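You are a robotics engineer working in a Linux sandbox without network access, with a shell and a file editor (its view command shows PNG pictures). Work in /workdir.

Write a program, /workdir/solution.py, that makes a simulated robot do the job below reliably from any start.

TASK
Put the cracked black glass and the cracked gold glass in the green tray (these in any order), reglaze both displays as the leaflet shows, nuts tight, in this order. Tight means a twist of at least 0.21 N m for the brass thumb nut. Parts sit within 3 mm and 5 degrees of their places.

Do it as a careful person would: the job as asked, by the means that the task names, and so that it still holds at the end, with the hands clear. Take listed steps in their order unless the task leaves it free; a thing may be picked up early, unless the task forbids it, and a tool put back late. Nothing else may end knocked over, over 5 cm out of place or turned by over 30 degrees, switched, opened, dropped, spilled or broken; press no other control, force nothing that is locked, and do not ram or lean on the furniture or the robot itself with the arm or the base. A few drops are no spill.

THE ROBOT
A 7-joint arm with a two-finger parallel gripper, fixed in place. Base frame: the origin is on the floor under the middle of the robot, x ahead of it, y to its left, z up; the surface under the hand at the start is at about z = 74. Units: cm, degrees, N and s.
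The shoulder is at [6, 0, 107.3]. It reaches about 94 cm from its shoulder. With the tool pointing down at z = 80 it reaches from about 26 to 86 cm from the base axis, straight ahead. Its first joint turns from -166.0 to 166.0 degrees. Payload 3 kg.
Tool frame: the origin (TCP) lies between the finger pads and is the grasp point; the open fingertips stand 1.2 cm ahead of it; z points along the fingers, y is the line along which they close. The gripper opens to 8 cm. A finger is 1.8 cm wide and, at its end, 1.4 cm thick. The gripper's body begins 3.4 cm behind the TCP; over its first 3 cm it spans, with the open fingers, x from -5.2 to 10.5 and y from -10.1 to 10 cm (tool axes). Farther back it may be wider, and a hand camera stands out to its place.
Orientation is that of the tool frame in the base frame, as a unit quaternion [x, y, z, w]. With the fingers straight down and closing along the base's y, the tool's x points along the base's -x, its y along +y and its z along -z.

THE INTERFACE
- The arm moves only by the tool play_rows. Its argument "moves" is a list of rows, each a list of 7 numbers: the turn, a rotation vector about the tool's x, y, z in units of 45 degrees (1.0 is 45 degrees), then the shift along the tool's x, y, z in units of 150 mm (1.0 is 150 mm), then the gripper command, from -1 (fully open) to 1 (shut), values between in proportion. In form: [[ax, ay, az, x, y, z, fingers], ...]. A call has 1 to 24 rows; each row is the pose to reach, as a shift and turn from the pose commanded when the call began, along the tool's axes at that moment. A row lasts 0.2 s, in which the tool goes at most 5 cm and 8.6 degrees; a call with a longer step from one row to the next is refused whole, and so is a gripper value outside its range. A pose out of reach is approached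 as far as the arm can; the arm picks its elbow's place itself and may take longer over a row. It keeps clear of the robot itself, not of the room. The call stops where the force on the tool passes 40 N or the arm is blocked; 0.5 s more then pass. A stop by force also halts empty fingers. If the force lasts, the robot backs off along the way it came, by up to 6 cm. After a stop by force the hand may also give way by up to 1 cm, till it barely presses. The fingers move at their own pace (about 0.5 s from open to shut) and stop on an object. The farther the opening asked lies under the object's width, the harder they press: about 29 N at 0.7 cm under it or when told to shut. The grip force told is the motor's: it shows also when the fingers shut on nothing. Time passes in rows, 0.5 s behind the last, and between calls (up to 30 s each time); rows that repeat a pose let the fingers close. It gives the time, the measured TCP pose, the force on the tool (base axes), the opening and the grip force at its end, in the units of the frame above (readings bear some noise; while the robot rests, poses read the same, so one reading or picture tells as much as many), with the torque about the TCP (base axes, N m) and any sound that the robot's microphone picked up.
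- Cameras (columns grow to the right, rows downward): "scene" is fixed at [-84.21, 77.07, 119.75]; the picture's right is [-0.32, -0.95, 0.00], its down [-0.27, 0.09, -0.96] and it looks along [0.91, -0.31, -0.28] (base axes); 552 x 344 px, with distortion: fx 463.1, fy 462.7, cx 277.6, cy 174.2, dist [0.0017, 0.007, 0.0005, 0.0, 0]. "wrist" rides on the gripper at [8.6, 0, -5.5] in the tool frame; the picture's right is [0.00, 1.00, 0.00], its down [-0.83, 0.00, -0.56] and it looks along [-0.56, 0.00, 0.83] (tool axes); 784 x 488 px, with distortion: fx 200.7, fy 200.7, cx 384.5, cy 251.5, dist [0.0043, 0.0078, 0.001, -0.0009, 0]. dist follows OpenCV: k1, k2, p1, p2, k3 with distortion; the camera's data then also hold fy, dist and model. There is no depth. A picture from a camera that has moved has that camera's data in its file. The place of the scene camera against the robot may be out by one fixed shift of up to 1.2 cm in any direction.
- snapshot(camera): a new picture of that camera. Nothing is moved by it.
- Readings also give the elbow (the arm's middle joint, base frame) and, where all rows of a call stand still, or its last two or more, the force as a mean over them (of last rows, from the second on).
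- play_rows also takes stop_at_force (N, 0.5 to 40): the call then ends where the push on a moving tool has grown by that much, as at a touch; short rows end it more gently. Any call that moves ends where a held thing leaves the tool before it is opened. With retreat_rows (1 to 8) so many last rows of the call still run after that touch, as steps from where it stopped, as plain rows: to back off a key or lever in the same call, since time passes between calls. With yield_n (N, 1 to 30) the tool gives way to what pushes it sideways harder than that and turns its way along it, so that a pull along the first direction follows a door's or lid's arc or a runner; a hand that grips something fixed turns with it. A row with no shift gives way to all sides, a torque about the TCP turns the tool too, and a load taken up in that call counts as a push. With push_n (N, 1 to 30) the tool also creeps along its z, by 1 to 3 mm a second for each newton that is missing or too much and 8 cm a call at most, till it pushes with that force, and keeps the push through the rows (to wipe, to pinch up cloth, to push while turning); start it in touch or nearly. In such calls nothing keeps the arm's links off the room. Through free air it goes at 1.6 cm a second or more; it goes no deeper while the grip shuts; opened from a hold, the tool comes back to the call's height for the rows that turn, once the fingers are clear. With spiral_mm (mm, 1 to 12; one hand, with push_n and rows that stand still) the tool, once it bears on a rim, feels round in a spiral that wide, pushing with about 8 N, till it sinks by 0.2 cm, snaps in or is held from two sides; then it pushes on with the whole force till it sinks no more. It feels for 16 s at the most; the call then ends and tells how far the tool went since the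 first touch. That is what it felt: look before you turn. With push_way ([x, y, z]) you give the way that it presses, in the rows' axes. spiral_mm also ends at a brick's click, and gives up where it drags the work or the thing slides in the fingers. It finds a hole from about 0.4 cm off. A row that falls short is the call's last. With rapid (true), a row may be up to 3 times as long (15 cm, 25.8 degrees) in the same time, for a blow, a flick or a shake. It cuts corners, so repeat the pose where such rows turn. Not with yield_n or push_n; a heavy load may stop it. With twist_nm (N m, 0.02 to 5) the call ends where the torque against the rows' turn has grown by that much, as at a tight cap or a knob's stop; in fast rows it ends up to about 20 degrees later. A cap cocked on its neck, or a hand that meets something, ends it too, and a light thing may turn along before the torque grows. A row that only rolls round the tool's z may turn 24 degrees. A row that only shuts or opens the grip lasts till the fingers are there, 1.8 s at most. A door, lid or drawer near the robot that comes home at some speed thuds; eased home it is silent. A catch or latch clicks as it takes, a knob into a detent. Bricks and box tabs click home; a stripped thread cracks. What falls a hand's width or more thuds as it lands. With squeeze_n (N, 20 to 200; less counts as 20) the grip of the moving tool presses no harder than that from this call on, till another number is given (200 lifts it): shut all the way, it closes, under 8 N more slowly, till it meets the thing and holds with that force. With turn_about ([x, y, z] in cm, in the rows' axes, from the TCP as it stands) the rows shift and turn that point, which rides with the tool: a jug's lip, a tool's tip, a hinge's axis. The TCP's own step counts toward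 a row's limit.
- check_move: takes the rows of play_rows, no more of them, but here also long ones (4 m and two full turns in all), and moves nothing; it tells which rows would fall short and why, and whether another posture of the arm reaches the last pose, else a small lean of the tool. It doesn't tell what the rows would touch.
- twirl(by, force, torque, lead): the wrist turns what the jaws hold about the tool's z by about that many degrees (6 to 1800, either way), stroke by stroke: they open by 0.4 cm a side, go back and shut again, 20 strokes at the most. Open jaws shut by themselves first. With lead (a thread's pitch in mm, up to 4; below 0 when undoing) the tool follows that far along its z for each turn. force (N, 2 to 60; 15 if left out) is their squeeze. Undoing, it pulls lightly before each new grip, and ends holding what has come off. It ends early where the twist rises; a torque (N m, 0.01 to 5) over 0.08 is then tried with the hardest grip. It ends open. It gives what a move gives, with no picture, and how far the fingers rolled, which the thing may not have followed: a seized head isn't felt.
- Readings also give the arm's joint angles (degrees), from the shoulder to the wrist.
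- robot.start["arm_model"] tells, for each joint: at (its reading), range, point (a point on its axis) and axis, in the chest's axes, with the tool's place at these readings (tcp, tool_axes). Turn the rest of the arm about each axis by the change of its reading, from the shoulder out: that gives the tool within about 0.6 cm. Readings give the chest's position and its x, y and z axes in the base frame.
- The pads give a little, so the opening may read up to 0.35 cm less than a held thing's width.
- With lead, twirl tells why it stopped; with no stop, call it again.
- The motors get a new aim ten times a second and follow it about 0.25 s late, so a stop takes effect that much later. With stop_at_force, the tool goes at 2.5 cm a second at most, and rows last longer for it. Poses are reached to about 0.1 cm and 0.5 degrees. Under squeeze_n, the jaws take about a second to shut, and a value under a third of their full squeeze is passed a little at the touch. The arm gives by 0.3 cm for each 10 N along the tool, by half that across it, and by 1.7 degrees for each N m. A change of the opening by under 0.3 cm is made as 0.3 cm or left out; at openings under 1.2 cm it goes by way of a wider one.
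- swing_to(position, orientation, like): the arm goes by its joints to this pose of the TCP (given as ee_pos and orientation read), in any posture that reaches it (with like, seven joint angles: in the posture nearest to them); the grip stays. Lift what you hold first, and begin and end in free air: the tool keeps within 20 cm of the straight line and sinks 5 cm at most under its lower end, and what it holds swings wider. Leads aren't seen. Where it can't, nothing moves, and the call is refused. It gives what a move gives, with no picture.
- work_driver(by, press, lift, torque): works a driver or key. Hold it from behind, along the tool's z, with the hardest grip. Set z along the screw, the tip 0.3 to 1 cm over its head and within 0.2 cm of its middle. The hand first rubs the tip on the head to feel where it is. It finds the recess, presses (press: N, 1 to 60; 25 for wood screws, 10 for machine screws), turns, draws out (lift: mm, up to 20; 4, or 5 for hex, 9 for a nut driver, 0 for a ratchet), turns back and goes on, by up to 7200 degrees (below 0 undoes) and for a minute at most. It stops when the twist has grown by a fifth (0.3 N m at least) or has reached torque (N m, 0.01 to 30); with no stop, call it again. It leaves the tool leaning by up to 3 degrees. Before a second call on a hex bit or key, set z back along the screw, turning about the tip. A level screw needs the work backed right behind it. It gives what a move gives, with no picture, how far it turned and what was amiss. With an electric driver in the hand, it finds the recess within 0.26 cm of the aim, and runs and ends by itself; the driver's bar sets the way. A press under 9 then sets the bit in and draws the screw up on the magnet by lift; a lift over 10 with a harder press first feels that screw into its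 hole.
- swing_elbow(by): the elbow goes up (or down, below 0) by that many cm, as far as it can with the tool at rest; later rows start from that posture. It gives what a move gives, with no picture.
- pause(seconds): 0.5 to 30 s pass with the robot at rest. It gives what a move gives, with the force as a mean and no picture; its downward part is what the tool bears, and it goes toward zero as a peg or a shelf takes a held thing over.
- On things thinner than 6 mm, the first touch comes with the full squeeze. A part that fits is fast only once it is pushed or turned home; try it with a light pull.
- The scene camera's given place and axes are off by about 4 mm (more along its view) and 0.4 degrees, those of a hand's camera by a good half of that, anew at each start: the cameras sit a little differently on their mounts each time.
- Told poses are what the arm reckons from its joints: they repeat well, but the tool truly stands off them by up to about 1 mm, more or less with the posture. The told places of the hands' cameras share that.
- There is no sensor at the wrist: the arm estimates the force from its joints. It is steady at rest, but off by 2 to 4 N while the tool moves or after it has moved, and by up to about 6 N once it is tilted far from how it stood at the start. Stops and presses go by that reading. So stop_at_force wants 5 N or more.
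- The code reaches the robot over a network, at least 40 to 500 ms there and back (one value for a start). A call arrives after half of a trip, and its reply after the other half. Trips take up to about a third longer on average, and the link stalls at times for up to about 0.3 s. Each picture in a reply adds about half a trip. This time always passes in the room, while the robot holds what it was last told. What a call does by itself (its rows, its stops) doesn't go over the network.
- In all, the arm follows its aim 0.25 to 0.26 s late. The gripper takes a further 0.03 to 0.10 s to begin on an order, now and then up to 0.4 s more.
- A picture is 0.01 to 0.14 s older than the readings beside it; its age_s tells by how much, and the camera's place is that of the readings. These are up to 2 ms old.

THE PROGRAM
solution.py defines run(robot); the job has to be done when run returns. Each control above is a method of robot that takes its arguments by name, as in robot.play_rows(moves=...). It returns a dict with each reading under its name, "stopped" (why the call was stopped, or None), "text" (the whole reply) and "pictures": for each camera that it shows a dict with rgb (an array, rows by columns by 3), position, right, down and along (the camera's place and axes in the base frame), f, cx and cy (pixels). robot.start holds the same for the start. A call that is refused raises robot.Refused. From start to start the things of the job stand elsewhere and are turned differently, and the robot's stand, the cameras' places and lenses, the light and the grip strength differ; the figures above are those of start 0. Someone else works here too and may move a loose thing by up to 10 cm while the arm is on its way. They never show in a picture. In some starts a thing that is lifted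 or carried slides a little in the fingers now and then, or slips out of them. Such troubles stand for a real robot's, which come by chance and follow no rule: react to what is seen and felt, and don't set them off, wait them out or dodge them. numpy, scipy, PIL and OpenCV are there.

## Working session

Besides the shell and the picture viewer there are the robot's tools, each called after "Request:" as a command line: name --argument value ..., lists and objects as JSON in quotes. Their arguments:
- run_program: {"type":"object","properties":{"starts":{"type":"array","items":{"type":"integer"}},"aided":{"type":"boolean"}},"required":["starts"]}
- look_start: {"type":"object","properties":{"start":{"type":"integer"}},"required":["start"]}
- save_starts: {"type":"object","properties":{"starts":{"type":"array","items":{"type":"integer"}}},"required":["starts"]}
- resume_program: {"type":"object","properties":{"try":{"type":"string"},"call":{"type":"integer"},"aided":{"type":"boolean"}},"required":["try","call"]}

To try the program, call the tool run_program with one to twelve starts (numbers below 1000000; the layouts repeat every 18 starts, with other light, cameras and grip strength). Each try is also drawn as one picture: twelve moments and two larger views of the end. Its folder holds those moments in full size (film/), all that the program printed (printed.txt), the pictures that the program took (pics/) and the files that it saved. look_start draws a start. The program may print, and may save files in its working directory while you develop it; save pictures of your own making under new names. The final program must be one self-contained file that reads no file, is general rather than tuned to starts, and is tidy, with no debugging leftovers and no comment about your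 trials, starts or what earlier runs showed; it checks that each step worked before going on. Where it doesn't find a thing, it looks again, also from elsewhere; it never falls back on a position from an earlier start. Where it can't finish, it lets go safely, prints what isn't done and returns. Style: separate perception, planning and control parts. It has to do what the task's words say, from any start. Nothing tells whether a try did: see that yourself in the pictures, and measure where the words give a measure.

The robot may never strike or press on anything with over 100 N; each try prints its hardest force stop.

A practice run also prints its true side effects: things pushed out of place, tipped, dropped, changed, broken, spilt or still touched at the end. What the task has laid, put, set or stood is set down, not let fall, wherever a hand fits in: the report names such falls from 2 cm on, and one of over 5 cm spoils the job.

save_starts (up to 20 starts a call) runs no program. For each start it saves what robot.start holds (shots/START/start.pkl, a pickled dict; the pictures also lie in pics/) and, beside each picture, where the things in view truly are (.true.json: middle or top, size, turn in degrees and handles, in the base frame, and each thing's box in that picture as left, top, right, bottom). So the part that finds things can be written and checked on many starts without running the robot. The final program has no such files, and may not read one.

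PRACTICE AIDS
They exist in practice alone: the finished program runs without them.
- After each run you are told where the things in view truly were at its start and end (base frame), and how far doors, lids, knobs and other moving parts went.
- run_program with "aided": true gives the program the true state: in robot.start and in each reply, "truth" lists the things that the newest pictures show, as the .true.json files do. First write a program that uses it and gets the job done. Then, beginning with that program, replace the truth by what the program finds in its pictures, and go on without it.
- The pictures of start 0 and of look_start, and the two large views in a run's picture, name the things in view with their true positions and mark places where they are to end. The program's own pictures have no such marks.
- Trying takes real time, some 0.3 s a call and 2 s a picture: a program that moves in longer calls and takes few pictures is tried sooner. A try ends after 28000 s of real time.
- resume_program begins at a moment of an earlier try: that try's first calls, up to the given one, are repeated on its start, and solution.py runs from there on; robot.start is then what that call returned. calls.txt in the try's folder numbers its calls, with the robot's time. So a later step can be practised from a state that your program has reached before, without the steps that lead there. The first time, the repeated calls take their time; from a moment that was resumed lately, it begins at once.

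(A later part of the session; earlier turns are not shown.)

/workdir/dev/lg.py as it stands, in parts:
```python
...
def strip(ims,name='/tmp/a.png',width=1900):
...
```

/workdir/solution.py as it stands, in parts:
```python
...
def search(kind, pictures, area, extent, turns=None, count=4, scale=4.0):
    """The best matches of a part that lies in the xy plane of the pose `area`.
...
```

View /workdir/runs/089_start700/film.png

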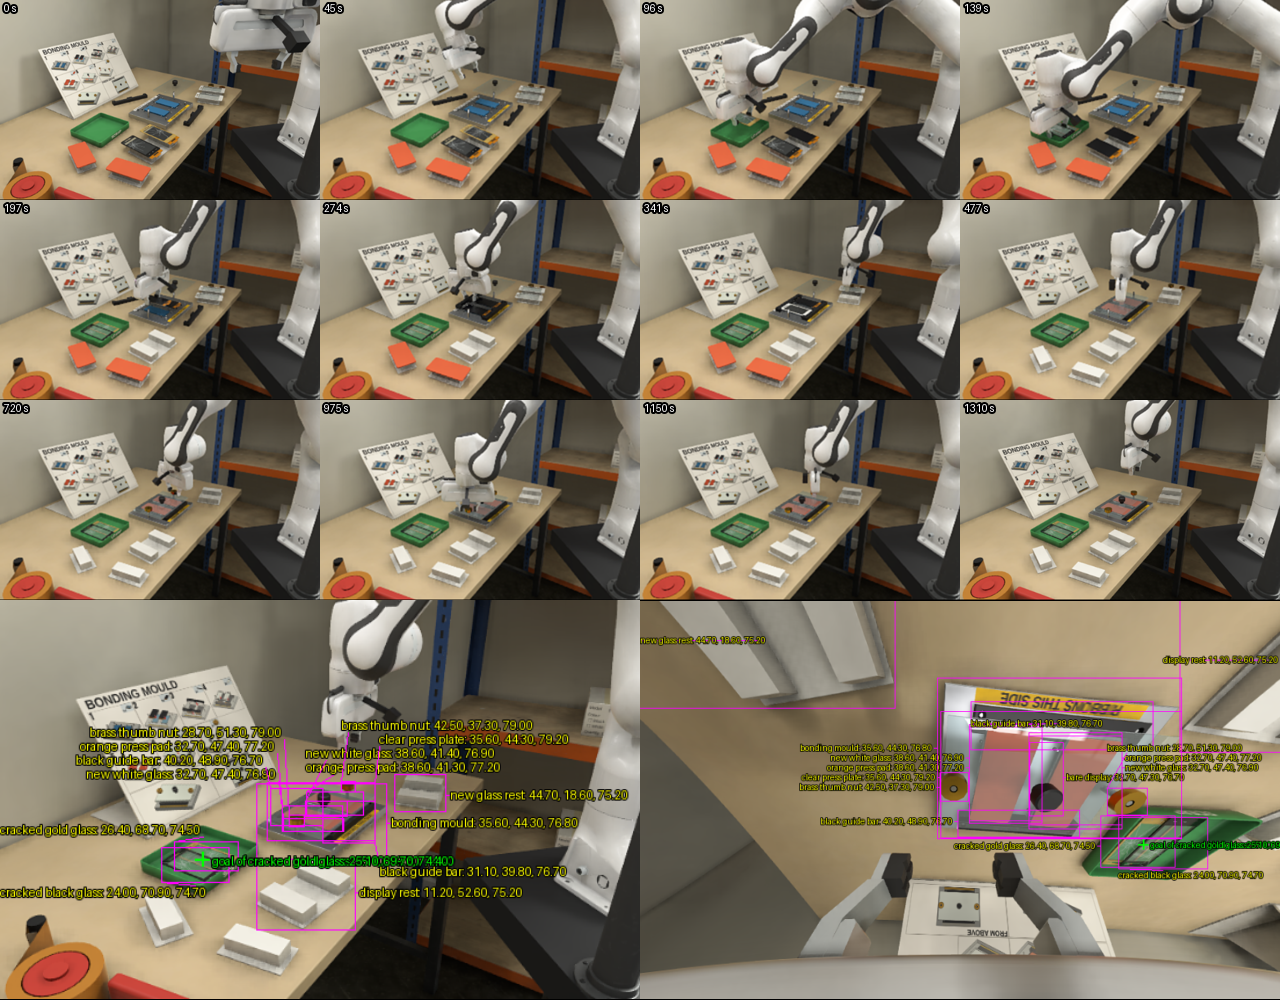

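```bash
cd /workdir; ./build.sh; rm -rf /tmp/src_v8; cp -r src /tmp/src_v8; awk 'length>120{print FILENAME": "FNR}' solution.py; python3 - <<'E'
import ast,re,collections
s=open('/workdir/solution.py').read(); t=ast.parse(s)
words=collections.Counter(re.findall(r'[A-Za-z_]\w*',s))
defs=[n.name for n in ast.walk(t) if isinstance(n,(ast.FunctionDef,ast.ClassDef))]
defs+=[x.id for n in ast.walk(t) if isinstance(n,ast.Assign) for tg in n.targets for x in ast.walk(tg) if isinstance(x,ast.Name)]
defs+=[a.asname or a.name for n in ast.walk(t) if isinstance(n,(ast.Import,ast.ImportFrom)) for a in n.names]
print('used once:',sorted({d for d in defs if words[d]<2}))
print([l for l in s.split('\n') if re.search(r'open\(|truth|pickle|trial|debug|earlier|TODO|start \d',l)])
print([l.strip() for l in s.split('\n') if 'print(' in l])
E
cat src/b_parts.py | sed -n 1,260p
```

```text
1921 solution.py
used once: ['__post_init__']
[]
['print(f"The {part.kind.name} has slipped from the fingers.")', 'print(f"Stopped: {trouble}. Not done: " + "; ".join(name for name, _ in job.steps[index:]) + ".")', 'print("Both displays are reglazed and the nuts are tight.")']

# ============================================================================
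# Catalogue: what the parts look like
# ============================================================================
# A part's origin is the middle of its underside. Its edges are rows of
# (point, outward normal, depth of the wall under the edge, index of a tone);
# the tone is the mix of red, green and blue that is greater inside the edge
# (or, for a shiny part, just different).
# Its spots are rows of (point, index of a paint); a paint is a range of
# redness, of yellowness and of lightness. Its faces are the rectangles that a
# hand meets from above, each as the pose of its middle and its two half sizes.

TONES = np.array([(-.22, -.65, -.13), (.2, .3, .5), (-.7, 0, .7), (.7, 0, -.7),
                  (.7, -.7, 0), (-.7, .7, 0), (.3, 0, -1), (-1, 0, .4), (-.4, 0, .9)], np.float32)
DARK, WHITE, BLUE, YELLOW, RED, GREEN, GOLD, TINTED, SHINY = range(len(TONES))

PAINTS = np.array([[(-.05, .05), (-.04, .065), (0, .72)], [(-.04, .045), (-.04, .055), (.85, 9)],
                   [(-.05, .05), (-.04, .055), (0, 9)], [(-1, -.06), (-1, -.02), (0, 9)],
                   [(-1, -.1), (.08, 1), (0, 9)], [(.18, .38), (.03, .15), (0, 9)],
                   [(.03, .3), (.12, .4), (0, 9)], [(.01, .13), (.1, .25), (0, 9)],
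                   [(.085, .22), (.1, .24), (0, 9)], [(-1, 1), (-1, .125), (0, 9)],
                   [(-1, 1), (-1, 1), (.55, 9)]])
SOOT, CHALK, GREY, AZURE, GRASS, CORAL, AMBER, STRAW, ORANGE, NOT_AMBER, NOT_SOOT = range(len(PAINTS))


def line(start, end, z, tone, wall=0.0, trim=0.2):
    """An edge that has the inside on its left."""
    start, end = np.array(start, float), np.array(end, float)
    length = np.linalg.norm(end - start)
    along = (end - start) / length
    stations = np.linspace(trim, length - trim, max(2, round(length / 0.35)))
    return np.array([[*(start + s * along), z, along[1], -along[0], wall, tone] for s in stations])


def chain(corners, z, tone, wall=0.0, trim=0.2):
    return np.vstack([line(a, b, z, tone, wall, trim) for a, b in zip(corners, corners[1:])])


def outline(corners, z, tone, wall=0.0, trim=0.2):
    return chain(corners + corners[:1], z, tone, wall, trim)


def rectangle(x, y, z, tone, wall=0.0, trim=0.2):
    corners = [(x[0], y[0]), (x[1], y[0]), (x[1], y[1]), (x[0], y[1])]
    return outline(corners, z, tone, wall, trim)


def circle(x, y, radius, z, tone, wall=0.0, count=16):
    angles = np.arange(count) * 2 * np.pi / count
    return np.array([[x + radius * c, y + radius * s, z, c, s, wall, tone]
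                     for c, s in zip(np.cos(angles), np.sin(angles))])


def dodecagon(radius, z, tone, wall):
    corners = circle(0, 0, radius, z, tone, count=24)[1::2, :2]
    return outline(list(corners), z, tone, wall)


def spots(xs, ys, z, paint):
    return np.array([(x, y, z, paint) for x in xs for y in ys], float)


def ring(radius, z, paint):
    return np.c_[circle(0, 0, radius, z, 0, count=8)[:, :3], np.full(8, paint)]


def face(x, y, z, half_x, half_y):
    return [(pose(x, y, z), (half_x, half_y))]


def mirrored_faces(x, y, *rest):
    return [each for a in {x, -x} for b in {y, -y} for each in face(a, b, *rest)]


@dataclass
class Grip:
    span: float                   # the part's width between the fingers
    tips: float                   # height of the fingertips over its underside
    headings: tuple               # of the tool, against the part
    offsets: tuple = (0.0,)       # of the fingers from its middle, along the heading
    rolls: tuple = (0.0,)         # of the tool; the fingers square a thick part up as they shut
    play: tuple = (0.15, 0.05, 0.3, 2, 3, 1)      # how far it may shift and turn between them


@dataclass
class Righting:
    """How a part that lies the wrong way up is set on a pedestal, and rolled there towards its x."""
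    perch: np.ndarray             # its pose on the pedestal
    span: float = 0.0             # its width between the fingers that roll it
    turns: tuple = ()             # the x and z of their tips and their lean, station by station, for each grip
    outwards: tuple = (-115, 115)                 # the ways of rolling that suit the wrist, from the arm's direction


@dataclass(eq=False)
class Kind:
    name: str
    size: tuple
    edges: np.ndarray
    spots: np.ndarray
    symmetry: float = 360.0       # the turn after which it looks the same
    height: float = 0.0           # of its underside over the bench, as supplied
    count: int = 1
    grip: Grip = None
    faces: list = None
    tumbles: tuple = ((14, 0), (0, 22), (0, 45))  # tilts about its x and y, either way, that a fall leads to
    drawing: np.ndarray = field(default_factory=pose)     # the frame of its edges and spots
    righting: Righting = None     # for one that lies the wrong way up

    def __post_init__(self):
        width, length, thickness = self.size
        self.flat = thickness < 1
        self.faces = self.faces or face(0, 0, thickness, width / 2, length / 2)
        self.ranges = (-width / 2, width / 2), (-length / 2, length / 2)
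        self.corners = box(*self.ranges, (0, thickness))
        self.underside = grid(*self.ranges, 0, 0.3)

    def displacement(self, first, second):
        """How far its corners lie apart at two poses, seen from above."""
        return np.hypot(*(transform(first, self.corners) - transform(second, self.corners))[:, :2].T).max()

    def rise(self, first, second):
        """How much higher each of its corners lies at the second of two poses."""
        return (transform(second, self.corners) - transform(first, self.corners))[:, 2]


BENCH_HEIGHT = 74.0               # roughly; it is measured on the mould
BASE_HEIGHT, REST_HEIGHT = 2.0, 2.5
BED_X, BAR_Y, STUD_X = 4.2, 6.4, 9.8
PIN_TOP, DOWEL_TOP, STUD_TOP = 0.82, 1.15, 3.65
TALLEST_PART = 3.5
NUT_WHEEL = 1.08                  # the height of a nut's twelve-sided wheel, which has a boss under it


def glass_edges(tone):
    return np.vstack([rectangle((-2.9, 2.9), (-6.1, 6.1), 0.2, tone, 0.2, 0.6),
                      chain([(2.55, 4.5), (2.55, -4.47), (-2.55, -4.47), (-2.55, 4.5)], 0.2, tone)])


def glass_spots(frame_paint):
    return np.vstack([spots((-2.1, -1.6, 1.6, 2.1), (-5.6, 5.5), 0.2, frame_paint),
                      spots((-1.2, 1.2), (-3, 0, 2), 0.2, GREY)])


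def flat_grip(span, tips):
    return Grip(span, tips, (90, -90), (2.0, -2.0, 2.8, -2.8, 0.0, 3.7, -3.7, 4.6, -4.6, 5.5, -5.5), (0, 8, -8))


def cartwheel(kind):
    """Held at one end, a flat part is stood on the other and drawn down, so that it swivels in the fingers."""
    width, length, _ = kind.size
    lever, hold = length - 1.3, length / 2 - 1.3
    standing = [(*((foot, 0) + lever * unit(angle)), lean)
                for foot, angle, lean in ((1.4, 105, -77), (0.8, 122, -57), (0, 140, -22), (-0.9, 158, 10))]
    pads = [(hold, 0, 28), (hold, lever + 1, 28), (standing[0][0], lever + 1, standing[0][2]), *standing,
            (-hold - 3, 6, 0), (-hold, 4, 0), (-hold, 0, 0)]
    tips = [(*((x, z + 0.1) - 0.75 * unit(90 - lean)), lean) for x, z, lean in pads]
    return Righting(pose(yaw=90), width, (tips,), (45, 115))


ROLLS = (0, 4, -4, 8, -8, 12, -12)
REST_PITCH = 9.2                  # of the two pedestals of a double rest
REST_LINK = face(0, 0, 0.2 - REST_HEIGHT, REST_PITCH / 2, 5)
DISPLAY_UNDER_GLASS = pose(0, -1.6, -0.2)
LABELS = np.vstack([rectangle((-8.5, 8.5), (-8.9, -7.7), 0, YELLOW), rectangle((-8.5, 8.5), (7.7, 8.9), 0, WHITE)])

EMPTY_MOULD = Kind(
    "bonding mould", (23, 18, 0.5),
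    np.vstack([LABELS, *(rectangle((x - 2.2, x + 2.2), (-5, 5), 0.5, BLUE, 0.5, 0.3) for x in (-BED_X, BED_X))]),
    spots((-BED_X, BED_X), (-3, 0, 3), 0.5, AZURE))
MOULD = Kind(
    "bonding mould", (23, 18, 0.5),
    np.vstack([LABELS, *(chain(list(side * np.array([(8.5, -8.93), (11.41, -8.93), (11.41, 8.93), (8.5, 8.93)])),
                               0, BLUE, trim=0.3) for side in (1, -1))]),
    np.vstack([spots((-10.5, 10.5), (-8, 8), 0, GREY), spots((-7.8, 7.8), (-8.3,), 0, AMBER)]), height=BASE_HEIGHT,
    faces=(face(0, 0, 0, 11.5, 9) + mirrored_faces(BED_X, 0, 0.5, 2.2, 5)
           + mirrored_faces(STUD_X, 0, STUD_TOP, 0.4, 0.4) + mirrored_faces(7.8, 6.8, DOWEL_TOP, 0.3, 0.3)
           + [each for x, y in ((-3, 4.2), (3, 4.2), (-1.9, 5.9), (1.9, 5.9))
              for each in mirrored_faces(BED_X + x, y, PIN_TOP, 0.2, 0.2)]))
LEAFLET = Kind(
    "leaflet", (42.7, 15, 26), line((-21.3, 0), (21.3, 0), 0.3, WHITE),
    np.vstack([spots(np.linspace(-20, 20, 9), (z * 0.58,), z, CHALK) for z in (1.5, 4, 7)]),
    count=2, faces=[(motion([0, 7.3, 13, 60, 0, 0]), (21.4, 15))])
PEDESTAL = Kind(
    "top of a pedestal", (3.6, 9, 0), rectangle((-1.8, 1.8), (-4.5, 4.5), 0, WHITE, trim=0.3),
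    spots((-1, 1), (-3, 0, 3), 0, GREY), symmetry=180,
    faces=face(0, 0, 0, 1.8, 4.5) + face(0, 0, 0.2 - REST_HEIGHT, 2.6, 5.1))
TRAY = Kind(
    "green tray", (16, 15, 2.5), rectangle((-8, 8), (-7.5, 7.5), 2.4, GREEN, 2.0, 1.2),
    spots((-6, 0, 6), (-6, 6), 1.5, GRASS), symmetry=180,
    faces=face(0, 0, 0.4, 8, 7.5) + mirrored_faces(7.85, 0, 2.5, 0.15, 7.5) + mirrored_faces(0, 7.35, 2.5, 8, 0.15))
GOLD_GLASS = Kind(
    "cracked gold glass", (5.8, 12.2, 0.2), glass_edges(YELLOW), glass_spots(STRAW),
    height=REST_HEIGHT + 0.2, grip=flat_grip(5.8, -0.8))
BLACK_GLASS = Kind(
    "cracked black glass", (5.8, 12.2, 0.2), glass_edges(DARK), glass_spots(SOOT),
    height=REST_HEIGHT + 0.2, grip=flat_grip(5.8, -0.8))
DISPLAY = Kind(
    "bare display", (5.4, 11.2, 0.2),
    np.vstack([chain([(2.7, -4.45), (2.7, 5.6), (-2.7, 5.6), (-2.7, -4.45)], 0.2, DARK, 0.2),
               chain([(1.2, -5.6), (2.7, -5.6), (2.7, -4.45), (-2.7, -4.45), (-2.7, -5.6), (-1.2, -5.6)],
                     0.2, YELLOW),
               rectangle((-1.08, 1.08), (-5.15, -4.7), 0.2, BLUE, trim=0.15)]),
    np.vstack([spots((-2.2, -1.6, 1.6, 2.2), (-5.05,), 0.2, AMBER), spots((-1.5, 1.5), (-3, 4), 0.2, GREY)]),
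    height=REST_HEIGHT, count=2, grip=flat_grip(5.4, -0.75), faces=face(0, 0, 0.2, 2.5, 5.6))
BAR = Kind(
    "black guide bar", (17, 2.4, 1.45),
    outline([(-8.5, -1.2), (8.5, -1.2), (8.5, 1.2), (7.2, 1.2), (7.2, 0.2), (1.2, 0.2), (1.2, 1.2),
             (-1.2, 1.2), (-1.2, 0.2), (-7.2, 0.2), (-7.2, 1.2), (-8.5, 1.2)], 1.45, DARK, 1.45),
    np.vstack([spots(np.linspace(-7, 7, 5), (-0.5,), 1.0, SOOT), spots((-7.8, 0, 7.8), (0.6,), 1.0, SOOT),
               spots((-4.2, 4.2), (-2.8, 2.2), 0.7, NOT_SOOT), spots((-10.2, 10.2), (0,), 0.7, NOT_SOOT)]),
    count=2, grip=Grip(2.4, 0.25, (0, 180), rolls=ROLLS), tumbles=((0, 8), (35, 0)))
NEW_GLASS = Kind(
    "new white glass", (5.8, 12.2, 0.2),
    np.vstack([glass_edges(WHITE), rectangle((-1.2, 1.2), (5.2, 5.55), 0.2, DARK, trim=0.15)]),
    glass_spots(CHALK), height=REST_HEIGHT, count=2, grip=flat_grip(5.8, -0.75))
PAD = Kind(
    "orange press pad", (5.6, 11.8, 0.4), rectangle((-2.8, 2.8), (-5.9, 5.9), 0.4, RED, 0.4, 0.6),
    spots((-2, 2), (-5, 0, 5), 0.4, CORAL),
    symmetry=180, height=REST_HEIGHT, count=2, grip=flat_grip(5.6, -0.5))
PLATE = Kind(
    "clear press plate", (22, 13.2, 3.5),
    np.vstack([rectangle((-11, 11), (-6.6, 6.6), 0.8, TINTED), circle(0, 0, 1.38, 3.4, DARK, 1.6, 32)]),
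    ring(0.7, 3.0, SOOT), symmetry=180,
    grip=Grip(2.8, 1.5, (90, -90, 60, -60, 120, -120), play=(0.1, 0.008, 0.3, 1, 2, 4)),
    faces=face(0, 0, 0.8, 11, 6.6) + face(0, 0, 3.5, 1.4, 1.4))
NUT = Kind(
    "brass thumb nut", (3, 3, 1.5),
    np.vstack([dodecagon(1.49, 1.5, GOLD, NUT_WHEEL), circle(0, 0, 0.42, 1.5, DARK, count=12)]),
    np.vstack([ring(0.95, 1.4, AMBER), ring(2.9, 0.8, NOT_AMBER)]),
    symmetry=30, count=2, grip=Grip(2.9, 0.25, range(0, 360, 15), rolls=ROLLS, play=(0.008, 0.008, 0.3, 1, 2, 4)))

# The postures in which a fall may leave a part. Those of a bar share its x axis.
FLIPPED_DISPLAY = replace(
    DISPLAY, righting=cartwheel(DISPLAY),
    edges=np.vstack([chain([(1.2, -5.6), (2.7, -5.6), (2.7, 5.6), (-2.7, 5.6), (-2.7, -5.6), (-1.2, -5.6)],
                           0.2, SHINY, 0.2), rectangle((-1.2, 1.2), (-6.05, -5.6), 0.2, YELLOW, trim=0.15)]),
    spots=np.vstack([spots((-0.8, -0.5, -0.2, 0.2, 0.5, 0.8), (-5.83,), 0.2, ORANGE),
                     spots((-2.2, -1.9, -1.6, 1.6, 1.9, 2.2), (-5.05,), 0.2, GREY), spots((0,), (3,), 0.2, GREY)]))
FLIPPED_GLASS = replace(NEW_GLASS, righting=cartwheel(NEW_GLASS))
KEY_MARKS = box((-1.55, 0, 1.55), (-5.27,), (0.2,))       # all that tells the front of a new glass from its back
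FLIPPED_NUT = replace(
    NUT, edges=np.vstack([dodecagon(1.49, NUT_WHEEL, GOLD, NUT_WHEEL), circle(0, 0, 0.42, 1.5, DARK, count=12)]),
    spots=np.vstack([ring(1.0, 1.0, AMBER), ring(2.9, 0.5, NOT_AMBER)]),
    righting=Righting(pose(), 2.9, (((0, 0.54, -25), (0, 1.45, 62)), ((0, 1.45, -25), (0, 0.96, 62)))))
FLIPPED_BAR = replace(
    BAR, drawing=pose(yaw=180),
    righting=Righting(pose(yaw=-90), 2.4, (((-1.2, 0.5, -22), (-1.0, 2.45, 50)), ((-0.1, 1.9, -22), (0.3, 1.5, 45)))))
TEETH_UP = replace(
    BAR, size=(17, 1.45, 2.4), faces=None, grip=Grip(1.45, 0.8, (0, 180), rolls=ROLLS), tumbles=((0, 8),),
    drawing=motion([0, 0.725, 1.2, 90, 0, 0]), righting=Righting(pose(yaw=-90), 2.4, FLIPPED_BAR.righting.turns[1:]))
TEETH_DOWN = replace(
    TEETH_UP, grip=replace(TEETH_UP.grip, tips=1.5), drawing=motion([0, -0.725, 1.2, -90, 0, 0]),
    righting=Righting(pose(-1.2, yaw=90) @ motion([0, 0, 0, 38, 0, 0]) @ pose(0, 0.725)))
POSTURES = {NUT.name: (NUT, FLIPPED_NUT), BAR.name: (BAR, TEETH_UP, TEETH_DOWN)}
OTHER_FACE = {DISPLAY: FLIPPED_DISPLAY, FLIPPED_DISPLAY: DISPLAY}
END_FOR_END = {BAR: FLIPPED_BAR, FLIPPED_BAR: BAR, TEETH_UP: TEETH_UP, TEETH_DOWN: TEETH_DOWN}    # these look alike
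```

Request:
run_program --starts '[800,801,802,803,804,805,806,807,808,809,810,811]'

```text
start 800: the program ran to its end; ended at 1266 s after 702 calls; force stops 0; side effects: none; picture: runs/090_start800/film.png
truly, at the start (base frame, cm): cracked black glass middle [12.9, 54.8, 76.8], turned -39.0 degrees; scrap top [28.1, 63.6, 74.4], turned -45.0 degrees; cracked gold glass middle [20.0, 49.0, 76.8], turned -39.0 degrees; bare display middle [11.9, 53.6, 76.6], turned -39.0 degrees; new white glass middle [47.6, 22.8, 76.6], turned -49.0 degrees; orange press pad middle [2.0, 61.7, 76.7], turned -60.0 degrees; black guide bar middle [47.6, 56.6, 74.7], turned 176.0 degrees; bare display middle [19.0, 47.7, 76.6], turned -39.0 degrees; new white glass middle [53.6, 15.8, 76.6], turned -49.0 degrees; orange press pad middle [21.7, 77.9, 76.7], turned -54.0 degrees; black guide bar middle [25.3, 31.7, 74.7], turned -36.0 degrees; clear press plate middle [69.9, 32.2, 75.7], turned -55.0 degrees; brass thumb nut middle [60.6, 12.0, 74.7], turned -22.0 degrees; brass thumb nut middle [38.8, 17.2, 74.7], turned -44.0 degrees; display rest middle [15.5, 50.6, 75.2], turned -39.0 degrees; press pad rest middle [2.0, 61.7, 75.2], turned -60.0 degrees
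truly, at the end (base frame, cm): cracked black glass middle [27.0, 64.7, 74.7], turned -45.0 degrees; scrap top [28.1, 63.6, 74.4], turned -45.0 degrees; cracked gold glass middle [29.1, 62.6, 74.5], turned -45.0 degrees; new white glass middle [36.1, 43.6, 76.9], turned -45.0 degrees; orange press pad middle [36.2, 43.6, 77.2], turned -45.0 degrees; black guide bar middle [43.5, 45.2, 76.7], turned -45.0 degrees; new white glass middle [42.1, 37.7, 76.9], turned -44.0 degrees; orange press pad middle [42.2, 37.6, 77.2], turned 135.0 degrees; black guide bar middle [34.6, 36.1, 76.7], turned 135.0 degrees; clear press plate middle [39.1, 40.7, 79.2], turned -45.0 degrees; brass thumb nut middle [46.0, 33.7, 79.0], turned 42.0 degrees; brass thumb nut middle [32.1, 47.6, 79.0], turned -47.0 degrees; bonding mould middle [39.0, 40.6, 76.8], turned -45.0 degrees; new glass rest middle [50.6, 19.3, 75.2], turned -49.0 degrees; leaflet middle [64.2, 65.7, 87.3], turned -45.0 degrees; display rest middle [15.5, 50.6, 75.2], turned -39.0 degrees
Both displays are reglazed and the nuts are tight.

start 801: the program ran to its end; ended at 1206 s after 634 calls; force stops 0; side effects: none; picture: runs/090_start801/film.png
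truly, at the start (base frame, cm): cracked black glass middle [40.0, 39.3, 76.8], turned -76.0 degrees; scrap top [64.1, 35.3, 74.4], turned -113.0 degrees; cracked gold glass middle [42.1, 30.3, 76.8], turned -76.0 degrees; bare display middle [38.4, 38.9, 76.6], turned -76.0 degrees; new white glass middle [42.2, -9.6, 76.6], turned -88.0 degrees; orange press pad middle [43.7, 50.8, 76.7], turned -105.0 degrees; black guide bar middle [67.2, 11.9, 74.7], turned -116.0 degrees; bare display middle [40.6, 29.9, 76.6], turned -76.0 degrees; new white glass middle [42.5, -18.8, 76.6], turned -88.0 degrees; orange press pad middle [61.7, 53.7, 76.7], turned -79.0 degrees; black guide bar middle [34.3, 12.1, 74.7], turned -88.0 degrees; clear press plate middle [59.2, -18.1, 75.7], turned 96.0 degrees; brass thumb nut middle [41.2, -27.7, 74.7], turned 131.0 degrees; brass thumb nut middle [32.2, -14.3, 74.7], turned 80.0 degrees; display rest middle [39.5, 34.4, 75.2], turned -76.0 degrees; bonding mould middle [51.5, 11.1, 76.8], turned -90.0 degrees
truly, at the end (base frame, cm): cracked black glass middle [63.5, 33.8, 74.7], turned -113.0 degrees; scrap top [64.1, 35.3, 74.4], turned -113.0 degrees; cracked gold glass middle [64.7, 36.5, 74.5], turned -113.0 degrees; new white glass middle [51.4, 15.3, 76.9], turned -90.0 degrees; orange press pad middle [51.5, 6.9, 77.2], turned -90.0 degrees; black guide bar middle [57.9, 11.1, 76.7], turned -90.0 degrees; new white glass middle [51.5, 6.9, 76.9], turned -90.0 degrees; orange press pad middle [51.5, 15.3, 77.2], turned 90.0 degrees; black guide bar middle [45.0, 11.1, 76.7], turned 90.0 degrees; clear press plate middle [51.5, 11.2, 79.2], turned 90.0 degrees; brass thumb nut middle [51.5, 1.3, 79.0], turned -140.0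 degrees; brass thumb nut middle [51.5, 20.9, 79.0], turned -131.0 degrees; bonding mould middle [51.5, 11.1, 76.8], turned -90.0 degrees; new glass rest middle [42.4, -14.2, 75.2], turned -88.0 degrees; leaflet middle [86.2, 10.2, 87.3], turned -93.0 degrees; display rest middle [39.5, 34.4, 75.2], turned -76.0 degrees
Both displays are reglazed and the nuts are tight.

start 802: the program ran to its end; ended at 1315 s after 695 calls; force stops 0; side effects: none; picture: runs/090_start802/film.png
truly, at the start (base frame, cm): cracked black glass middle [61.2, -1.6, 76.8], turned -138.0 degrees; scrap top [70.6, -21.0, 74.4], turned -135.0 degrees; cracked gold glass middle [54.4, -7.8, 76.8], turned -138.0 degrees; bare display middle [60.1, -0.4, 76.6], turned -138.0 degrees; new white glass middle [27.8, -38.1, 76.6], turned -129.0 degrees; orange press pad middle [70.1, 4.7, 76.7], turned -126.0 degrees; black guide bar middle [59.6, -46.6, 74.7], turned 30.0 degrees; bare display middle [53.3, -6.6, 76.6], turned -138.0 degrees; new white glass middle [22.0, -45.2, 76.6], turned -129.0 degrees; orange press pad middle [83.6, -10.9, 76.7], turned -112.0 degrees; black guide bar middle [40.5, -17.4, 74.7], turned 38.0 degrees; clear press plate middle [38.0, -59.6, 75.7], turned -114.0 degrees; brass thumb nut middle [14.5, -47.5, 74.7], turned 155.0 degrees; brass thumb nut middle [18.5, -56.3, 74.7], turned -53.0 degrees; display rest middle [56.7, -3.5, 75.2], turned -138.0 degrees; bonding mould middle [47.8, -32.1, 76.8], turned -135.0 degrees
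truly, at the end (base frame, cm): cracked black glass middle [71.7, -19.9, 74.7], turned -135.0 degrees; scrap top [70.7, -21.0, 74.4], turned -135.0 degrees; cracked gold glass middle [69.5, -22.1, 74.5], turned -135.0 degrees; new white glass middle [50.9, -29.0, 76.9], turned -135.0 degrees; orange press pad middle [50.8, -29.2, 77.2], turned -135.0 degrees; black guide bar middle [52.4, -36.6, 76.7], turned -135.0 degrees; new white glass middle [44.9, -35.1, 76.9], turned -135.0 degrees; orange press pad middle [44.9, -35.2, 77.2], turned 45.0 degrees; black guide bar middle [43.3, -27.5, 76.7], turned 45.0 degrees; clear press plate middle [47.8, -32.1, 79.2], turned -135.0 degrees; brass thumb nut middle [54.7, -25.2, 79.0], turned -107.0 degrees; brass thumb nut middle [40.8, -39.0, 79.0], turned 10.0 degrees; bonding mould middle [47.8, -32.1, 76.8], turned -135.0 degrees; new glass rest middle [24.9, -41.6, 75.2], turned -129.0 degrees; leaflet middle [72.8, -57.1, 87.3], turned -135.0 degrees; green tray middle [70.7, -21.0, 75.2], turned -135.0 degrees
Both displays are reglazed and the nuts are tight.

start 803: the program ran to its end; ended at 834 s after 345 calls; force stops 0; side effects: none; picture: runs/090_start803/film.png
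truly, at the start (base frame, cm): cracked black glass middle [27.0, 65.1, 76.8], turned -41.0 degrees; scrap top [42.2, 74.5, 74.4], turned -47.0 degrees; cracked gold glass middle [33.9, 59.2, 76.8], turned -41.0 degrees; bare display middle [25.9, 63.9, 76.6], turned -41.0 degrees; new white glass middle [52.1, 27.7, 76.6], turned -46.0 degrees; orange press pad middle [9.2, 66.7, 76.7], turned -79.0 degrees; black guide bar middle [57.4, 61.0, 74.7], turned -54.0 degrees; bare display middle [32.9, 57.9, 76.6], turned -41.0 degrees; new white glass middle [58.5, 21.2, 76.6], turned -46.0 degrees; orange press pad middle [24.9, 79.1, 76.7], turned -56.0 degrees; black guide bar middle [37.0, 34.5, 74.7], turned 137.0 degrees; clear press plate middle [75.4, 33.4, 75.7], turned -96.0 degrees; brass thumb nut middle [59.4, 11.2, 74.7], turned -82.0 degrees; brass thumb nut middle [66.2, 19.1, 74.7], turned 50.0 degrees; bonding mould middle [46.2, 47.8, 76.8], turned -45.0 degrees; display rest middle [29.4, 60.9, 75.2], turned -41.0 degrees
truly, at the end (base frame, cm): cracked black glass middle [43.3, 73.3, 74.7], turned 133.0 degrees; scrap top [42.2, 74.5, 74.4], turned -47.0 degrees; cracked gold glass middle [41.2, 75.6, 74.5], turned 133.0 degrees; bare display middle [37.6, 56.5, 75.9], turned -41.0 degrees; new white glass middle [52.1, 27.7, 76.6], turned -46.0 degrees; orange press pad middle [9.2, 66.7, 76.7], turned -79.0 degrees; black guide bar middle [57.4, 61.0, 74.7], turned -54.0 degrees; bare display middle [49.2, 44.9, 76.7], turned -45.0 degrees; new white glass middle [58.5, 21.2, 76.6], turned -46.0 degrees; orange press pad middle [24.9, 79.1, 76.7], turned -56.0 degrees; black guide bar middle [37.0, 34.5, 74.7], turned 137.0 degrees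; clear press plate middle [75.4, 33.4, 75.7], turned -96.0 degrees; brass thumb nut middle [59.4, 11.2, 74.7], turned -82.0 degrees; brass thumb nut middle [66.2, 19.1, 74.7], turned 50.0 degrees; display rest middle [29.4, 60.9, 75.2], turned -41.0 degrees; bonding mould middle [46.2, 47.8, 76.8], turned -45.0 degrees
The bare display has slipped from the fingers.
Stopped: the bare display could not be brought into its place. Not done: lay the displays on their beds; set the guide bars on their dowels; lay the new glasses; lay the press pads; set the press plate over the studs; put the nuts on the studs; run the nuts down; tighten the nuts.

start 804: the program ran to its end; ended at 929 s after 379 calls; force stops 0; side effects: none; picture: runs/090_start804/film.png
truly, at the start (base frame, cm): cracked black glass middle [15.4, 60.8, 76.8], turned -46.0 degrees; scrap top [31.1, 66.0, 74.4], turned -72.0 degrees; cracked gold glass middle [21.8, 54.2, 76.8], turned -46.0 degrees; bare display middle [14.2, 59.7, 76.6], turned -46.0 degrees; new white glass middle [55.6, 22.1, 76.6], turned -38.0 degrees; orange press pad middle [8.5, 68.9, 76.7], turned -59.0 degrees; black guide bar middle [55.2, 58.1, 74.7], turned -61.0 degrees; bare display middle [20.6, 53.1, 76.6], turned -46.0 degrees; new white glass middle [62.8, 16.4, 76.6], turned -38.0 degrees; orange press pad middle [21.2, 81.4, 76.7], turned -44.0 degrees; black guide bar middle [28.9, 37.3, 74.7], turned 139.0 degrees; clear press plate middle [70.5, 35.2, 75.7], turned -57.0 degrees; brass thumb nut middle [46.2, 23.5, 74.7], turned 52.0 degrees; brass thumb nut middle [36.4, 20.8, 74.7], turned -86.0 degrees; display rest middle [17.4, 56.4, 75.2], turned -46.0 degrees; press pad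 rest middle [8.5, 68.9, 75.2], turned -59.0 degrees
truly, at the end (base frame, cm): cracked black glass middle [18.5, 57.3, 75.6], turned -46.0 degrees; scrap top [31.1, 66.0, 74.4], turned -72.0 degrees; cracked gold glass middle [30.7, 67.6, 74.5], turned -73.0 degrees; bare display middle [16.9, 56.7, 75.6], turned -46.0 degrees; new white glass middle [55.6, 22.1, 76.6], turned -38.0 degrees; orange press pad middle [8.5, 68.9, 76.7], turned -59.0 degrees; black guide bar middle [55.2, 58.1, 74.7], turned -61.0 degrees; bare display middle [20.6, 53.1, 76.6], turned -46.0 degrees; new white glass middle [62.8, 16.4, 76.6], turned -38.0 degrees; orange press pad middle [21.2, 81.4, 76.7], turned -44.0 degrees; black guide bar middle [28.9, 37.3, 74.7], turned 139.0 degrees; clear press plate middle [70.5, 35.2, 75.7], turned -57.0 degrees; brass thumb nut middle [46.2, 23.5, 74.7], turned 52.0 degrees; brass thumb nut middle [36.4, 20.8, 74.7], turned -86.0 degrees; display rest middle [17.4, 56.4, 75.2], turned -46.0 degrees; press pad rest middle [8.5, 68.9, 75.2], turned -59.0 degrees
The cracked black glass has slipped from the fingers.
Stopped: the cracked black glass could not be brought into its place. Not done: put the cracked glasses in the tray; lay the displays on their beds; set the guide bars on their dowels; lay the new glasses; lay the press pads; set the press plate over the studs; put the nuts on the studs; run the nuts down; tighten the nuts.

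start 805: the program ran to its end; ended at 1432 s after 692 calls; force stops 0; side effects: none; picture: runs/090_start805/film.png
truly, at the start (base frame, cm): cracked black glass middle [43.1, 34.0, 76.8], turned -87.0 degrees; scrap top [59.9, 27.3, 74.4], turned 88.0 degrees; cracked gold glass middle [43.7, 24.8, 76.8], turned -87.0 degrees; bare display middle [41.5, 33.9, 76.6], turned -87.0 degrees; new white glass middle [46.6, -17.6, 76.6], turned -86.0 degrees; orange press pad middle [38.4, 43.3, 76.7], turned -89.0 degrees; black guide bar middle [65.1, 3.2, 74.7], turned -101.0 degrees; bare display middle [42.1, 24.7, 76.6], turned -87.0 degrees; new white glass middle [47.2, -26.8, 76.6], turned -86.0 degrees; orange press pad middle [56.7, 47.1, 76.7], turned -98.0 degrees; black guide bar middle [33.7, 3.6, 74.7], turned 95.0 degrees; clear press plate middle [68.7, -24.9, 75.7], turned -179.0 degrees; brass thumb nut middle [44.4, -34.9, 74.7], turned 15.0 degrees; brass thumb nut middle [33.9, -20.5, 74.7], turned 90.0 degrees; bonding mould middle [51.5, 6.1, 76.8], turned -90.0 degrees; leaflet middle [81.8, 12.9, 87.3], turned -93.0 degrees
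truly, at the end (base frame, cm): cracked black glass middle [59.9, 25.8, 74.7], turned -92.0 degrees; scrap top [59.9, 27.3, 74.4], turned 88.0 degrees; cracked gold glass middle [60.0, 28.8, 74.5], turned -92.0 degrees; new white glass middle [51.4, 10.4, 76.9], turned -90.0 degrees; orange press pad middle [51.4, 1.9, 77.2], turned -90.0 degrees; black guide bar middle [57.8, 6.2, 76.7], turned -90.0 degrees; new white glass middle [51.4, 2.1, 76.9], turned -90.0 degrees; orange press pad middle [51.3, 10.3, 77.2], turned -90.0 degrees; black guide bar middle [45.0, 6.2, 76.7], turned 90.0 degrees; clear press plate middle [51.4, 6.1, 79.2], turned -90.0 degrees; brass thumb nut middle [51.4, -3.6, 79.0], turned 95.0 degrees; brass thumb nut middle [51.4, 16.0, 79.0], turned -169.0 degrees; bonding mould middle [51.4, 6.2, 76.8], turned -90.0 degrees; green tray middle [59.9, 27.3, 75.2], turned 88.0 degrees; display rest middle [41.8, 29.3, 75.2], turned -87.0 degrees; leaflet middle [81.8, 12.9, 87.3], turned -93.0 degrees
Both displays are reglazed and the nuts are tight.

start 806: the program ran to its end; ended at 1255 s after 662 calls; force stops 0; side effects: none; picture: runs/090_start806/film.png
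truly, at the start (base frame, cm): cracked black glass middle [18.0, 50.8, 76.8], turned -43.0 degrees; scrap top [31.6, 60.0, 74.4], turned -45.0 degrees; cracked gold glass middle [24.8, 44.6, 76.8], turned -43.0 degrees; bare display middle [17.0, 49.6, 76.6], turned -43.0 degrees; new white glass middle [56.5, 16.9, 76.6], turned -25.0 degrees; orange press pad middle [9.5, 61.0, 76.7], turned -18.0 degrees; black guide bar middle [51.0, 53.1, 74.7], turned -4.0 degrees; bare display middle [23.7, 43.4, 76.6], turned -43.0 degrees; new white glass middle [64.8, 13.0, 76.6], turned -25.0 degrees; orange press pad middle [21.0, 71.0, 76.7], turned -50.0 degrees; black guide bar middle [28.5, 28.9, 74.7], turned 130.0 degrees; clear press plate middle [71.1, 29.1, 75.7], turned -44.0 degrees; brass thumb nut middle [55.5, 3.4, 74.7], turned 28.0 degrees; brass thumb nut middle [37.8, 14.8, 74.7], turned -63.0 degrees; bonding mould middle [42.7, 37.2, 76.8], turned -45.0 degrees; new glass rest middle [60.7, 14.9, 75.2], turned -25.0 degrees
truly, at the end (base frame, cm): cracked black glass middle [30.5, 61.0, 74.7], turned -45.0 degrees; scrap top [31.6, 60.0, 74.4], turned -45.0 degrees; cracked gold glass middle [32.7, 58.9, 74.5], turned -45.0 degrees; new white glass middle [39.8, 40.1, 76.9], turned -45.0 degrees; orange press pad middle [39.7, 40.1, 77.2], turned -45.0 degrees; black guide bar middle [47.2, 41.8, 76.7], turned -45.0 degrees; new white glass middle [45.7, 34.3, 76.9], turned -44.0 degrees; orange press pad middle [45.7, 34.2, 77.2], turned -45.0 degrees; black guide bar middle [38.2, 32.7, 76.7], turned 135.0 degrees; clear press plate middle [42.8, 37.2, 79.2], turned -45.0 degrees; brass thumb nut middle [49.6, 30.3, 79.0], turned 101.0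 degrees; brass thumb nut middle [35.8, 44.1, 79.0], turned -81.0 degrees; bonding mould middle [42.7, 37.2, 76.8], turned -45.0 degrees; new glass rest middle [60.7, 14.9, 75.2], turned -25.0 degrees; display rest middle [20.3, 46.5, 75.2], turned -43.0 degrees; leaflet middle [67.7, 62.2, 87.3], turned -45.0 degrees
Both displays are reglazed and the nuts are tight.

start 807: the program ran to its end; ended at 1321 s after 638 calls; force stops 0; side effects: none; picture: runs/090_start807/film.png
truly, at the start (base frame, cm): cracked black glass middle [21.6, 59.1, 76.8], turned -47.0 degrees; scrap top [37.6, 66.3, 74.4], turned -45.0 degrees; cracked gold glass middle [27.9, 52.3, 76.8], turned -47.0 degrees; bare display middle [20.4, 58.0, 76.6], turned -47.0 degrees; new white glass middle [53.7, 23.0, 76.6], turned -45.0 degrees; orange press pad middle [16.5, 67.9, 76.7], turned -51.0 degrees; black guide bar middle [62.9, 50.5, 74.7], turned -43.0 degrees; bare display middle [26.7, 51.3, 76.6], turned -47.0 degrees; new white glass middle [60.3, 16.5, 76.6], turned -45.0 degrees; orange press pad middle [31.0, 83.2, 76.7], turned -42.0 degrees; black guide bar middle [38.9, 33.4, 74.7], turned 120.0 degrees; clear press plate middle [77.3, 31.6, 75.7], turned -96.0 degrees; brass thumb nut middle [68.7, 14.7, 74.7], turned 112.0 degrees; brass thumb nut middle [66.9, 7.9, 74.7], turned -60.0 degrees; display rest middle [23.6, 54.6, 75.2], turned -47.0 degrees; press pad rest middle [16.5, 67.9, 75.2], turned -51.0 degrees
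truly, at the end (base frame, cm): cracked black glass middle [36.6, 67.3, 74.7], turned -45.0 degrees; scrap top [37.6, 66.3, 74.4], turned -45.0 degrees; cracked gold glass middle [38.8, 65.3, 74.5], turned -45.0 degrees; new white glass middle [46.7, 47.2, 76.9], turned -44.0 degrees; orange press pad middle [52.6, 41.3, 77.2], turned -45.0 degrees; black guide bar middle [54.1, 48.8, 76.7], turned -45.0 degrees; new white glass middle [52.6, 41.3, 76.9], turned -44.0 degrees; orange press pad middle [46.6, 47.1, 77.2], turned 135.0 degrees; black guide bar middle [45.1, 39.6, 76.7], turned 136.0 degrees; clear press plate middle [49.7, 44.2, 79.2], turned -44.0 degrees; brass thumb nut middle [42.6, 51.1, 79.0], turned -155.0 degrees; brass thumb nut middle [56.6, 37.3, 79.0], turned 26.0 degrees; bonding mould middle [49.6, 44.2, 76.8], turned -44.0 degrees; green tray middle [37.6, 66.3, 75.2], turned -45.0 degrees; display rest middle [23.6, 54.6, 75.2], turned -47.0 degrees; leaflet middle [67.1, 72.1, 87.3], turned -37.0 degrees
Both displays are reglazed and the nuts are tight.

start 808: the program ran to its end; ended at 1334 s after 696 calls; force stops 0; side effects: none; picture: runs/090_start808/film.png
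truly, at the start (base frame, cm): cracked black glass middle [9.5, 57.2, 76.8], turned -50.0 degrees; scrap top [25.1, 69.7, 74.4], turned -43.0 degrees; cracked gold glass middle [15.4, 50.1, 76.8], turned -50.0 degrees; bare display middle [8.3, 56.2, 76.6], turned -50.0 degrees; new white glass middle [40.8, 21.0, 76.6], turned -31.0 degrees; orange press pad middle [-0.4, 61.9, 76.7], turned -36.0 degrees; black guide bar middle [49.5, 56.4, 74.7], turned 109.0 degrees; bare display middle [14.2, 49.1, 76.6], turned -50.0 degrees; new white glass middle [48.7, 16.3, 76.6], turned -31.0 degrees; orange press pad middle [9.3, 75.3, 76.7], turned -71.0 degrees; black guide bar middle [28.9, 32.3, 74.7], turned 140.0 degrees; clear press plate middle [61.4, 31.6, 75.7], turned -45.0 degrees; brass thumb nut middle [57.0, 13.2, 74.7], turned -40.0 degrees; brass thumb nut middle [52.6, 9.0, 74.7], turned 116.0 degrees; new glass rest middle [44.7, 18.6, 75.2], turned -31.0 degrees; bonding mould middle [35.6, 44.3, 76.8], turned -45.0 degrees
truly, at the end (base frame, cm): cracked black glass middle [23.9, 70.7, 74.7], turned -43.0 degrees; scrap top [25.1, 69.7, 74.4], turned -43.0 degrees; cracked gold glass middle [26.1, 68.8, 74.5], turned -43.0 degrees; new white glass middle [32.5, 47.1, 76.9], turned -45.0 degrees; orange press pad middle [38.4, 41.2, 77.2], turned -44.0 degrees; black guide bar middle [40.0, 48.8, 76.7], turned -45.0 degrees; new white glass middle [38.4, 41.2, 76.9], turned -44.0 degrees; orange press pad middle [32.4, 47.2, 77.2], turned -44.0 degrees; black guide bar middle [31.0, 39.6, 76.7], turned 135.0 degrees; clear press plate middle [35.5, 44.2, 79.2], turned -45.0 degrees; brass thumb nut middle [28.5, 51.1, 79.0], turned 24.0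 degrees; brass thumb nut middle [42.4, 37.3, 79.0], turned -175.0 degrees; bonding mould middle [35.5, 44.2, 76.8], turned -45.0 degrees; new glass rest middle [44.7, 18.6, 75.2], turned -31.0 degrees; display rest middle [11.2, 52.6, 75.2], turned -50.0 degrees; leaflet middle [57.9, 72.1, 87.3], turned -45.0 degrees
Both displays are reglazed and the nuts are tight.

start 809: the program ran to its end; ended at 4844 s after 1622 calls; force stops 0; side effects: none; picture: runs/090_start809/film.png
truly, at the start (base frame, cm): cracked black glass middle [14.9, 58.5, 76.8], turned -42.0 degrees; scrap top [31.6, 67.1, 74.4], turned -45.0 degrees; cracked gold glass middle [21.7, 52.4, 76.8], turned -42.0 degrees; bare display middle [13.8, 57.3, 76.6], turned -42.0 degrees; new white glass middle [48.6, 24.2, 76.6], turned -45.0 degrees; orange press pad middle [6.0, 64.2, 76.7], turned -53.0 degrees; black guide bar middle [57.2, 54.1, 74.7], turned -68.0 degrees; bare display middle [20.6, 51.2, 76.6], turned -42.0 degrees; new white glass middle [55.1, 17.7, 76.6], turned -45.0 degrees; orange press pad middle [24.9, 81.3, 76.7], turned -32.0 degrees; black guide bar middle [35.1, 32.2, 74.7], turned 136.0 degrees; clear press plate middle [68.6, 33.0, 75.7], turned 90.0 degrees; brass thumb nut middle [42.8, 15.6, 74.7], turned 99.0 degrees; brass thumb nut middle [62.3, 10.7, 74.7], turned 27.0 degrees; display rest middle [17.2, 54.3, 75.2], turned -42.0 degrees; press pad rest middle [6.0, 64.2, 75.2], turned -53.0 degrees
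truly, at the end (base frame, cm): cracked black glass middle [30.4, 68.2, 74.7], turned -45.0 degrees; scrap top [31.6, 67.1, 74.4], turned -45.0 degrees; cracked gold glass middle [32.5, 66.1, 74.5], turned -45.0 degrees; new white glass middle [39.8, 47.2, 76.9], turned -44.0 degrees; orange press pad middle [39.8, 47.2, 77.2], turned -45.0 degrees; black guide bar middle [47.2, 48.9, 76.7], turned -45.0 degrees; new white glass middle [45.7, 41.3, 76.9], turned -45.0 degrees; orange press pad middle [45.7, 41.4, 77.2], turned 136.0 degrees; black guide bar middle [38.2, 39.7, 76.7], turned 135.0 degrees; clear press plate middle [42.8, 44.3, 79.2], turned 135.0 degrees; brass thumb nut middle [35.7, 51.2, 79.0], turned -116.0 degrees; brass thumb nut middle [49.6, 37.4, 79.0], turned 121.0 degrees; bonding mould middle [42.7, 44.3, 76.8], turned -45.0 degrees; new glass rest middle [51.9, 21.0, 75.2], turned -45.0 degrees; leaflet middle [67.7, 69.3, 87.3], turned -45.0 degrees; green tray middle [31.6, 67.1, 75.2], turned -45.0 degrees
The bare display has slipped from the fingers.
The black guide bar has slipped from the fingers.
Both displays are reglazed and the nuts are tight.

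start 810: the program ran to its end; ended at 1243 s after 673 calls; force stops 0; side effects: none; picture: runs/090_start810/film.png
truly, at the start (base frame, cm): cracked black glass middle [14.1, 47.9, 76.8], turned -59.0 degrees; scrap top [30.2, 59.8, 74.4], turned 132.0 degrees; cracked gold glass middle [18.8, 40.0, 76.8], turned -59.0 degrees; bare display middle [12.7, 47.1, 76.6], turned -59.0 degrees; new white glass middle [45.7, 15.6, 76.6], turned -53.0 degrees; orange press pad middle [6.8, 56.6, 76.7], turned -20.0 degrees; black guide bar middle [54.4, 40.2, 74.7], turned -30.0 degrees; bare display middle [17.4, 39.2, 76.6], turned -59.0 degrees; new white glass middle [51.3, 8.3, 76.6], turned -53.0 degrees; orange press pad middle [18.6, 67.9, 76.7], turned -56.0 degrees; black guide bar middle [28.2, 21.6, 74.7], turned -55.0 degrees; clear press plate middle [69.1, 22.5, 75.7], turned -36.0 degrees; brass thumb nut middle [65.1, 8.4, 74.7], turned 166.0 degrees; brass thumb nut middle [57.6, -3.7, 74.7], turned 20.0 degrees; display rest middle [15.1, 43.1, 75.2], turned -59.0 degrees; bonding mould middle [39.2, 33.7, 76.8], turned -45.0 degrees
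truly, at the end (base frame, cm): cracked black glass middle [31.2, 58.7, 74.7], turned -48.0 degrees; scrap top [30.2, 59.8, 74.4], turned 132.0 degrees; cracked gold glass middle [29.0, 61.0, 74.5], turned -48.0 degrees; bare display middle [36.2, 36.6, 76.7], turned -45.0 degrees; new white glass middle [36.2, 36.6, 76.9], turned -45.0 degrees; orange press pad middle [42.1, 30.6, 77.2], turned -45.0 degrees; black guide bar middle [43.7, 38.2, 76.7], turned -45.0 degrees; new white glass middle [42.2, 30.7, 76.9], turned -45.0 degrees; orange press pad middle [36.1, 36.6, 77.2], turned -45.0 degrees; black guide bar middle [34.6, 29.1, 76.7], turned 135.0 degrees; clear press plate middle [39.2, 33.6, 79.2], turned -45.0 degrees; brass thumb nut middle [32.2, 40.6, 79.0], turned -134.0 degrees; brass thumb nut middle [46.1, 26.7, 79.0], turned 107.0 degrees; bonding mould middle [39.1, 33.7, 76.8], turned -45.0 degrees; display rest middle [15.1, 43.1, 75.2], turned -59.0 degrees; green tray middle [30.2, 59.8, 75.2], turned 132.0 degrees
Both displays are reglazed and the nuts are tight.

start 811: the program ran to its end; ended at 1408 s after 731 calls; force stops 0; side effects: none; picture: runs/090_start811/film.png
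truly, at the start (base frame, cm): cracked black glass middle [9.9, 62.6, 76.8], turned -45.0 degrees; scrap top [28.7, 66.5, 74.4], turned -133.0 degrees; cracked gold glass middle [16.4, 56.1, 76.8], turned -45.0 degrees; bare display middle [8.8, 61.4, 76.6], turned -45.0 degrees; new white glass middle [47.6, 29.9, 76.6], turned -46.0 degrees; orange press pad middle [0.6, 68.1, 76.7], turned -51.0 degrees; black guide bar middle [52.4, 57.9, 74.7], turned 118.0 degrees; bare display middle [15.3, 55.0, 76.6], turned -45.0 degrees; new white glass middle [54.0, 23.2, 76.6], turned -46.0 degrees; orange press pad middle [19.1, 83.7, 76.7], turned -35.0 degrees; black guide bar middle [25.6, 36.8, 74.7], turned 133.0 degrees; clear press plate middle [67.1, 36.1, 75.7], turned -25.0 degrees; brass thumb nut middle [51.0, 9.9, 74.7], turned 57.0 degrees; brass thumb nut middle [57.2, 12.9, 74.7], turned 116.0 degrees; bonding mould middle [39.2, 47.8, 76.8], turned -45.0 degrees; new glass rest middle [50.8, 26.6, 75.2], turned -46.0 degrees
truly, at the end (base frame, cm): cracked black glass middle [27.7, 65.4, 74.7], turned 47.0 degrees; scrap top [28.7, 66.5, 74.4], turned -133.0 degrees; cracked gold glass middle [29.9, 67.6, 74.5], turned 47.0 degrees; new white glass middle [36.2, 50.7, 76.9], turned -45.0 degrees; orange press pad middle [36.1, 50.7, 77.2], turned -45.0 degrees; black guide bar middle [43.7, 52.4, 76.7], turned -45.0 degrees; new white glass middle [42.1, 44.8, 76.9], turned -45.0 degrees; orange press pad middle [42.1, 44.7, 77.2], turned 135.0 degrees; black guide bar middle [34.6, 43.2, 76.7], turned 135.0 degrees; clear press plate middle [39.1, 47.9, 79.2], turned -45.0 degrees; brass thumb nut middle [32.2, 54.7, 79.0], turned 144.0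 degrees; brass thumb nut middle [46.1, 40.9, 79.0], turned -159.0 degrees; bonding mould middle [39.1, 47.8, 76.8], turned -45.0 degrees; green tray middle [28.7, 66.5, 75.2], turned -133.0 degrees; display rest middle [12.1, 58.2, 75.2], turned -45.0 degrees; press pad rest middle [19.1, 83.7, 75.2], turned -35.0 degrees
The new white glass has slipped from the fingers.
Both displays are reglazed and the nuts are tight.
```

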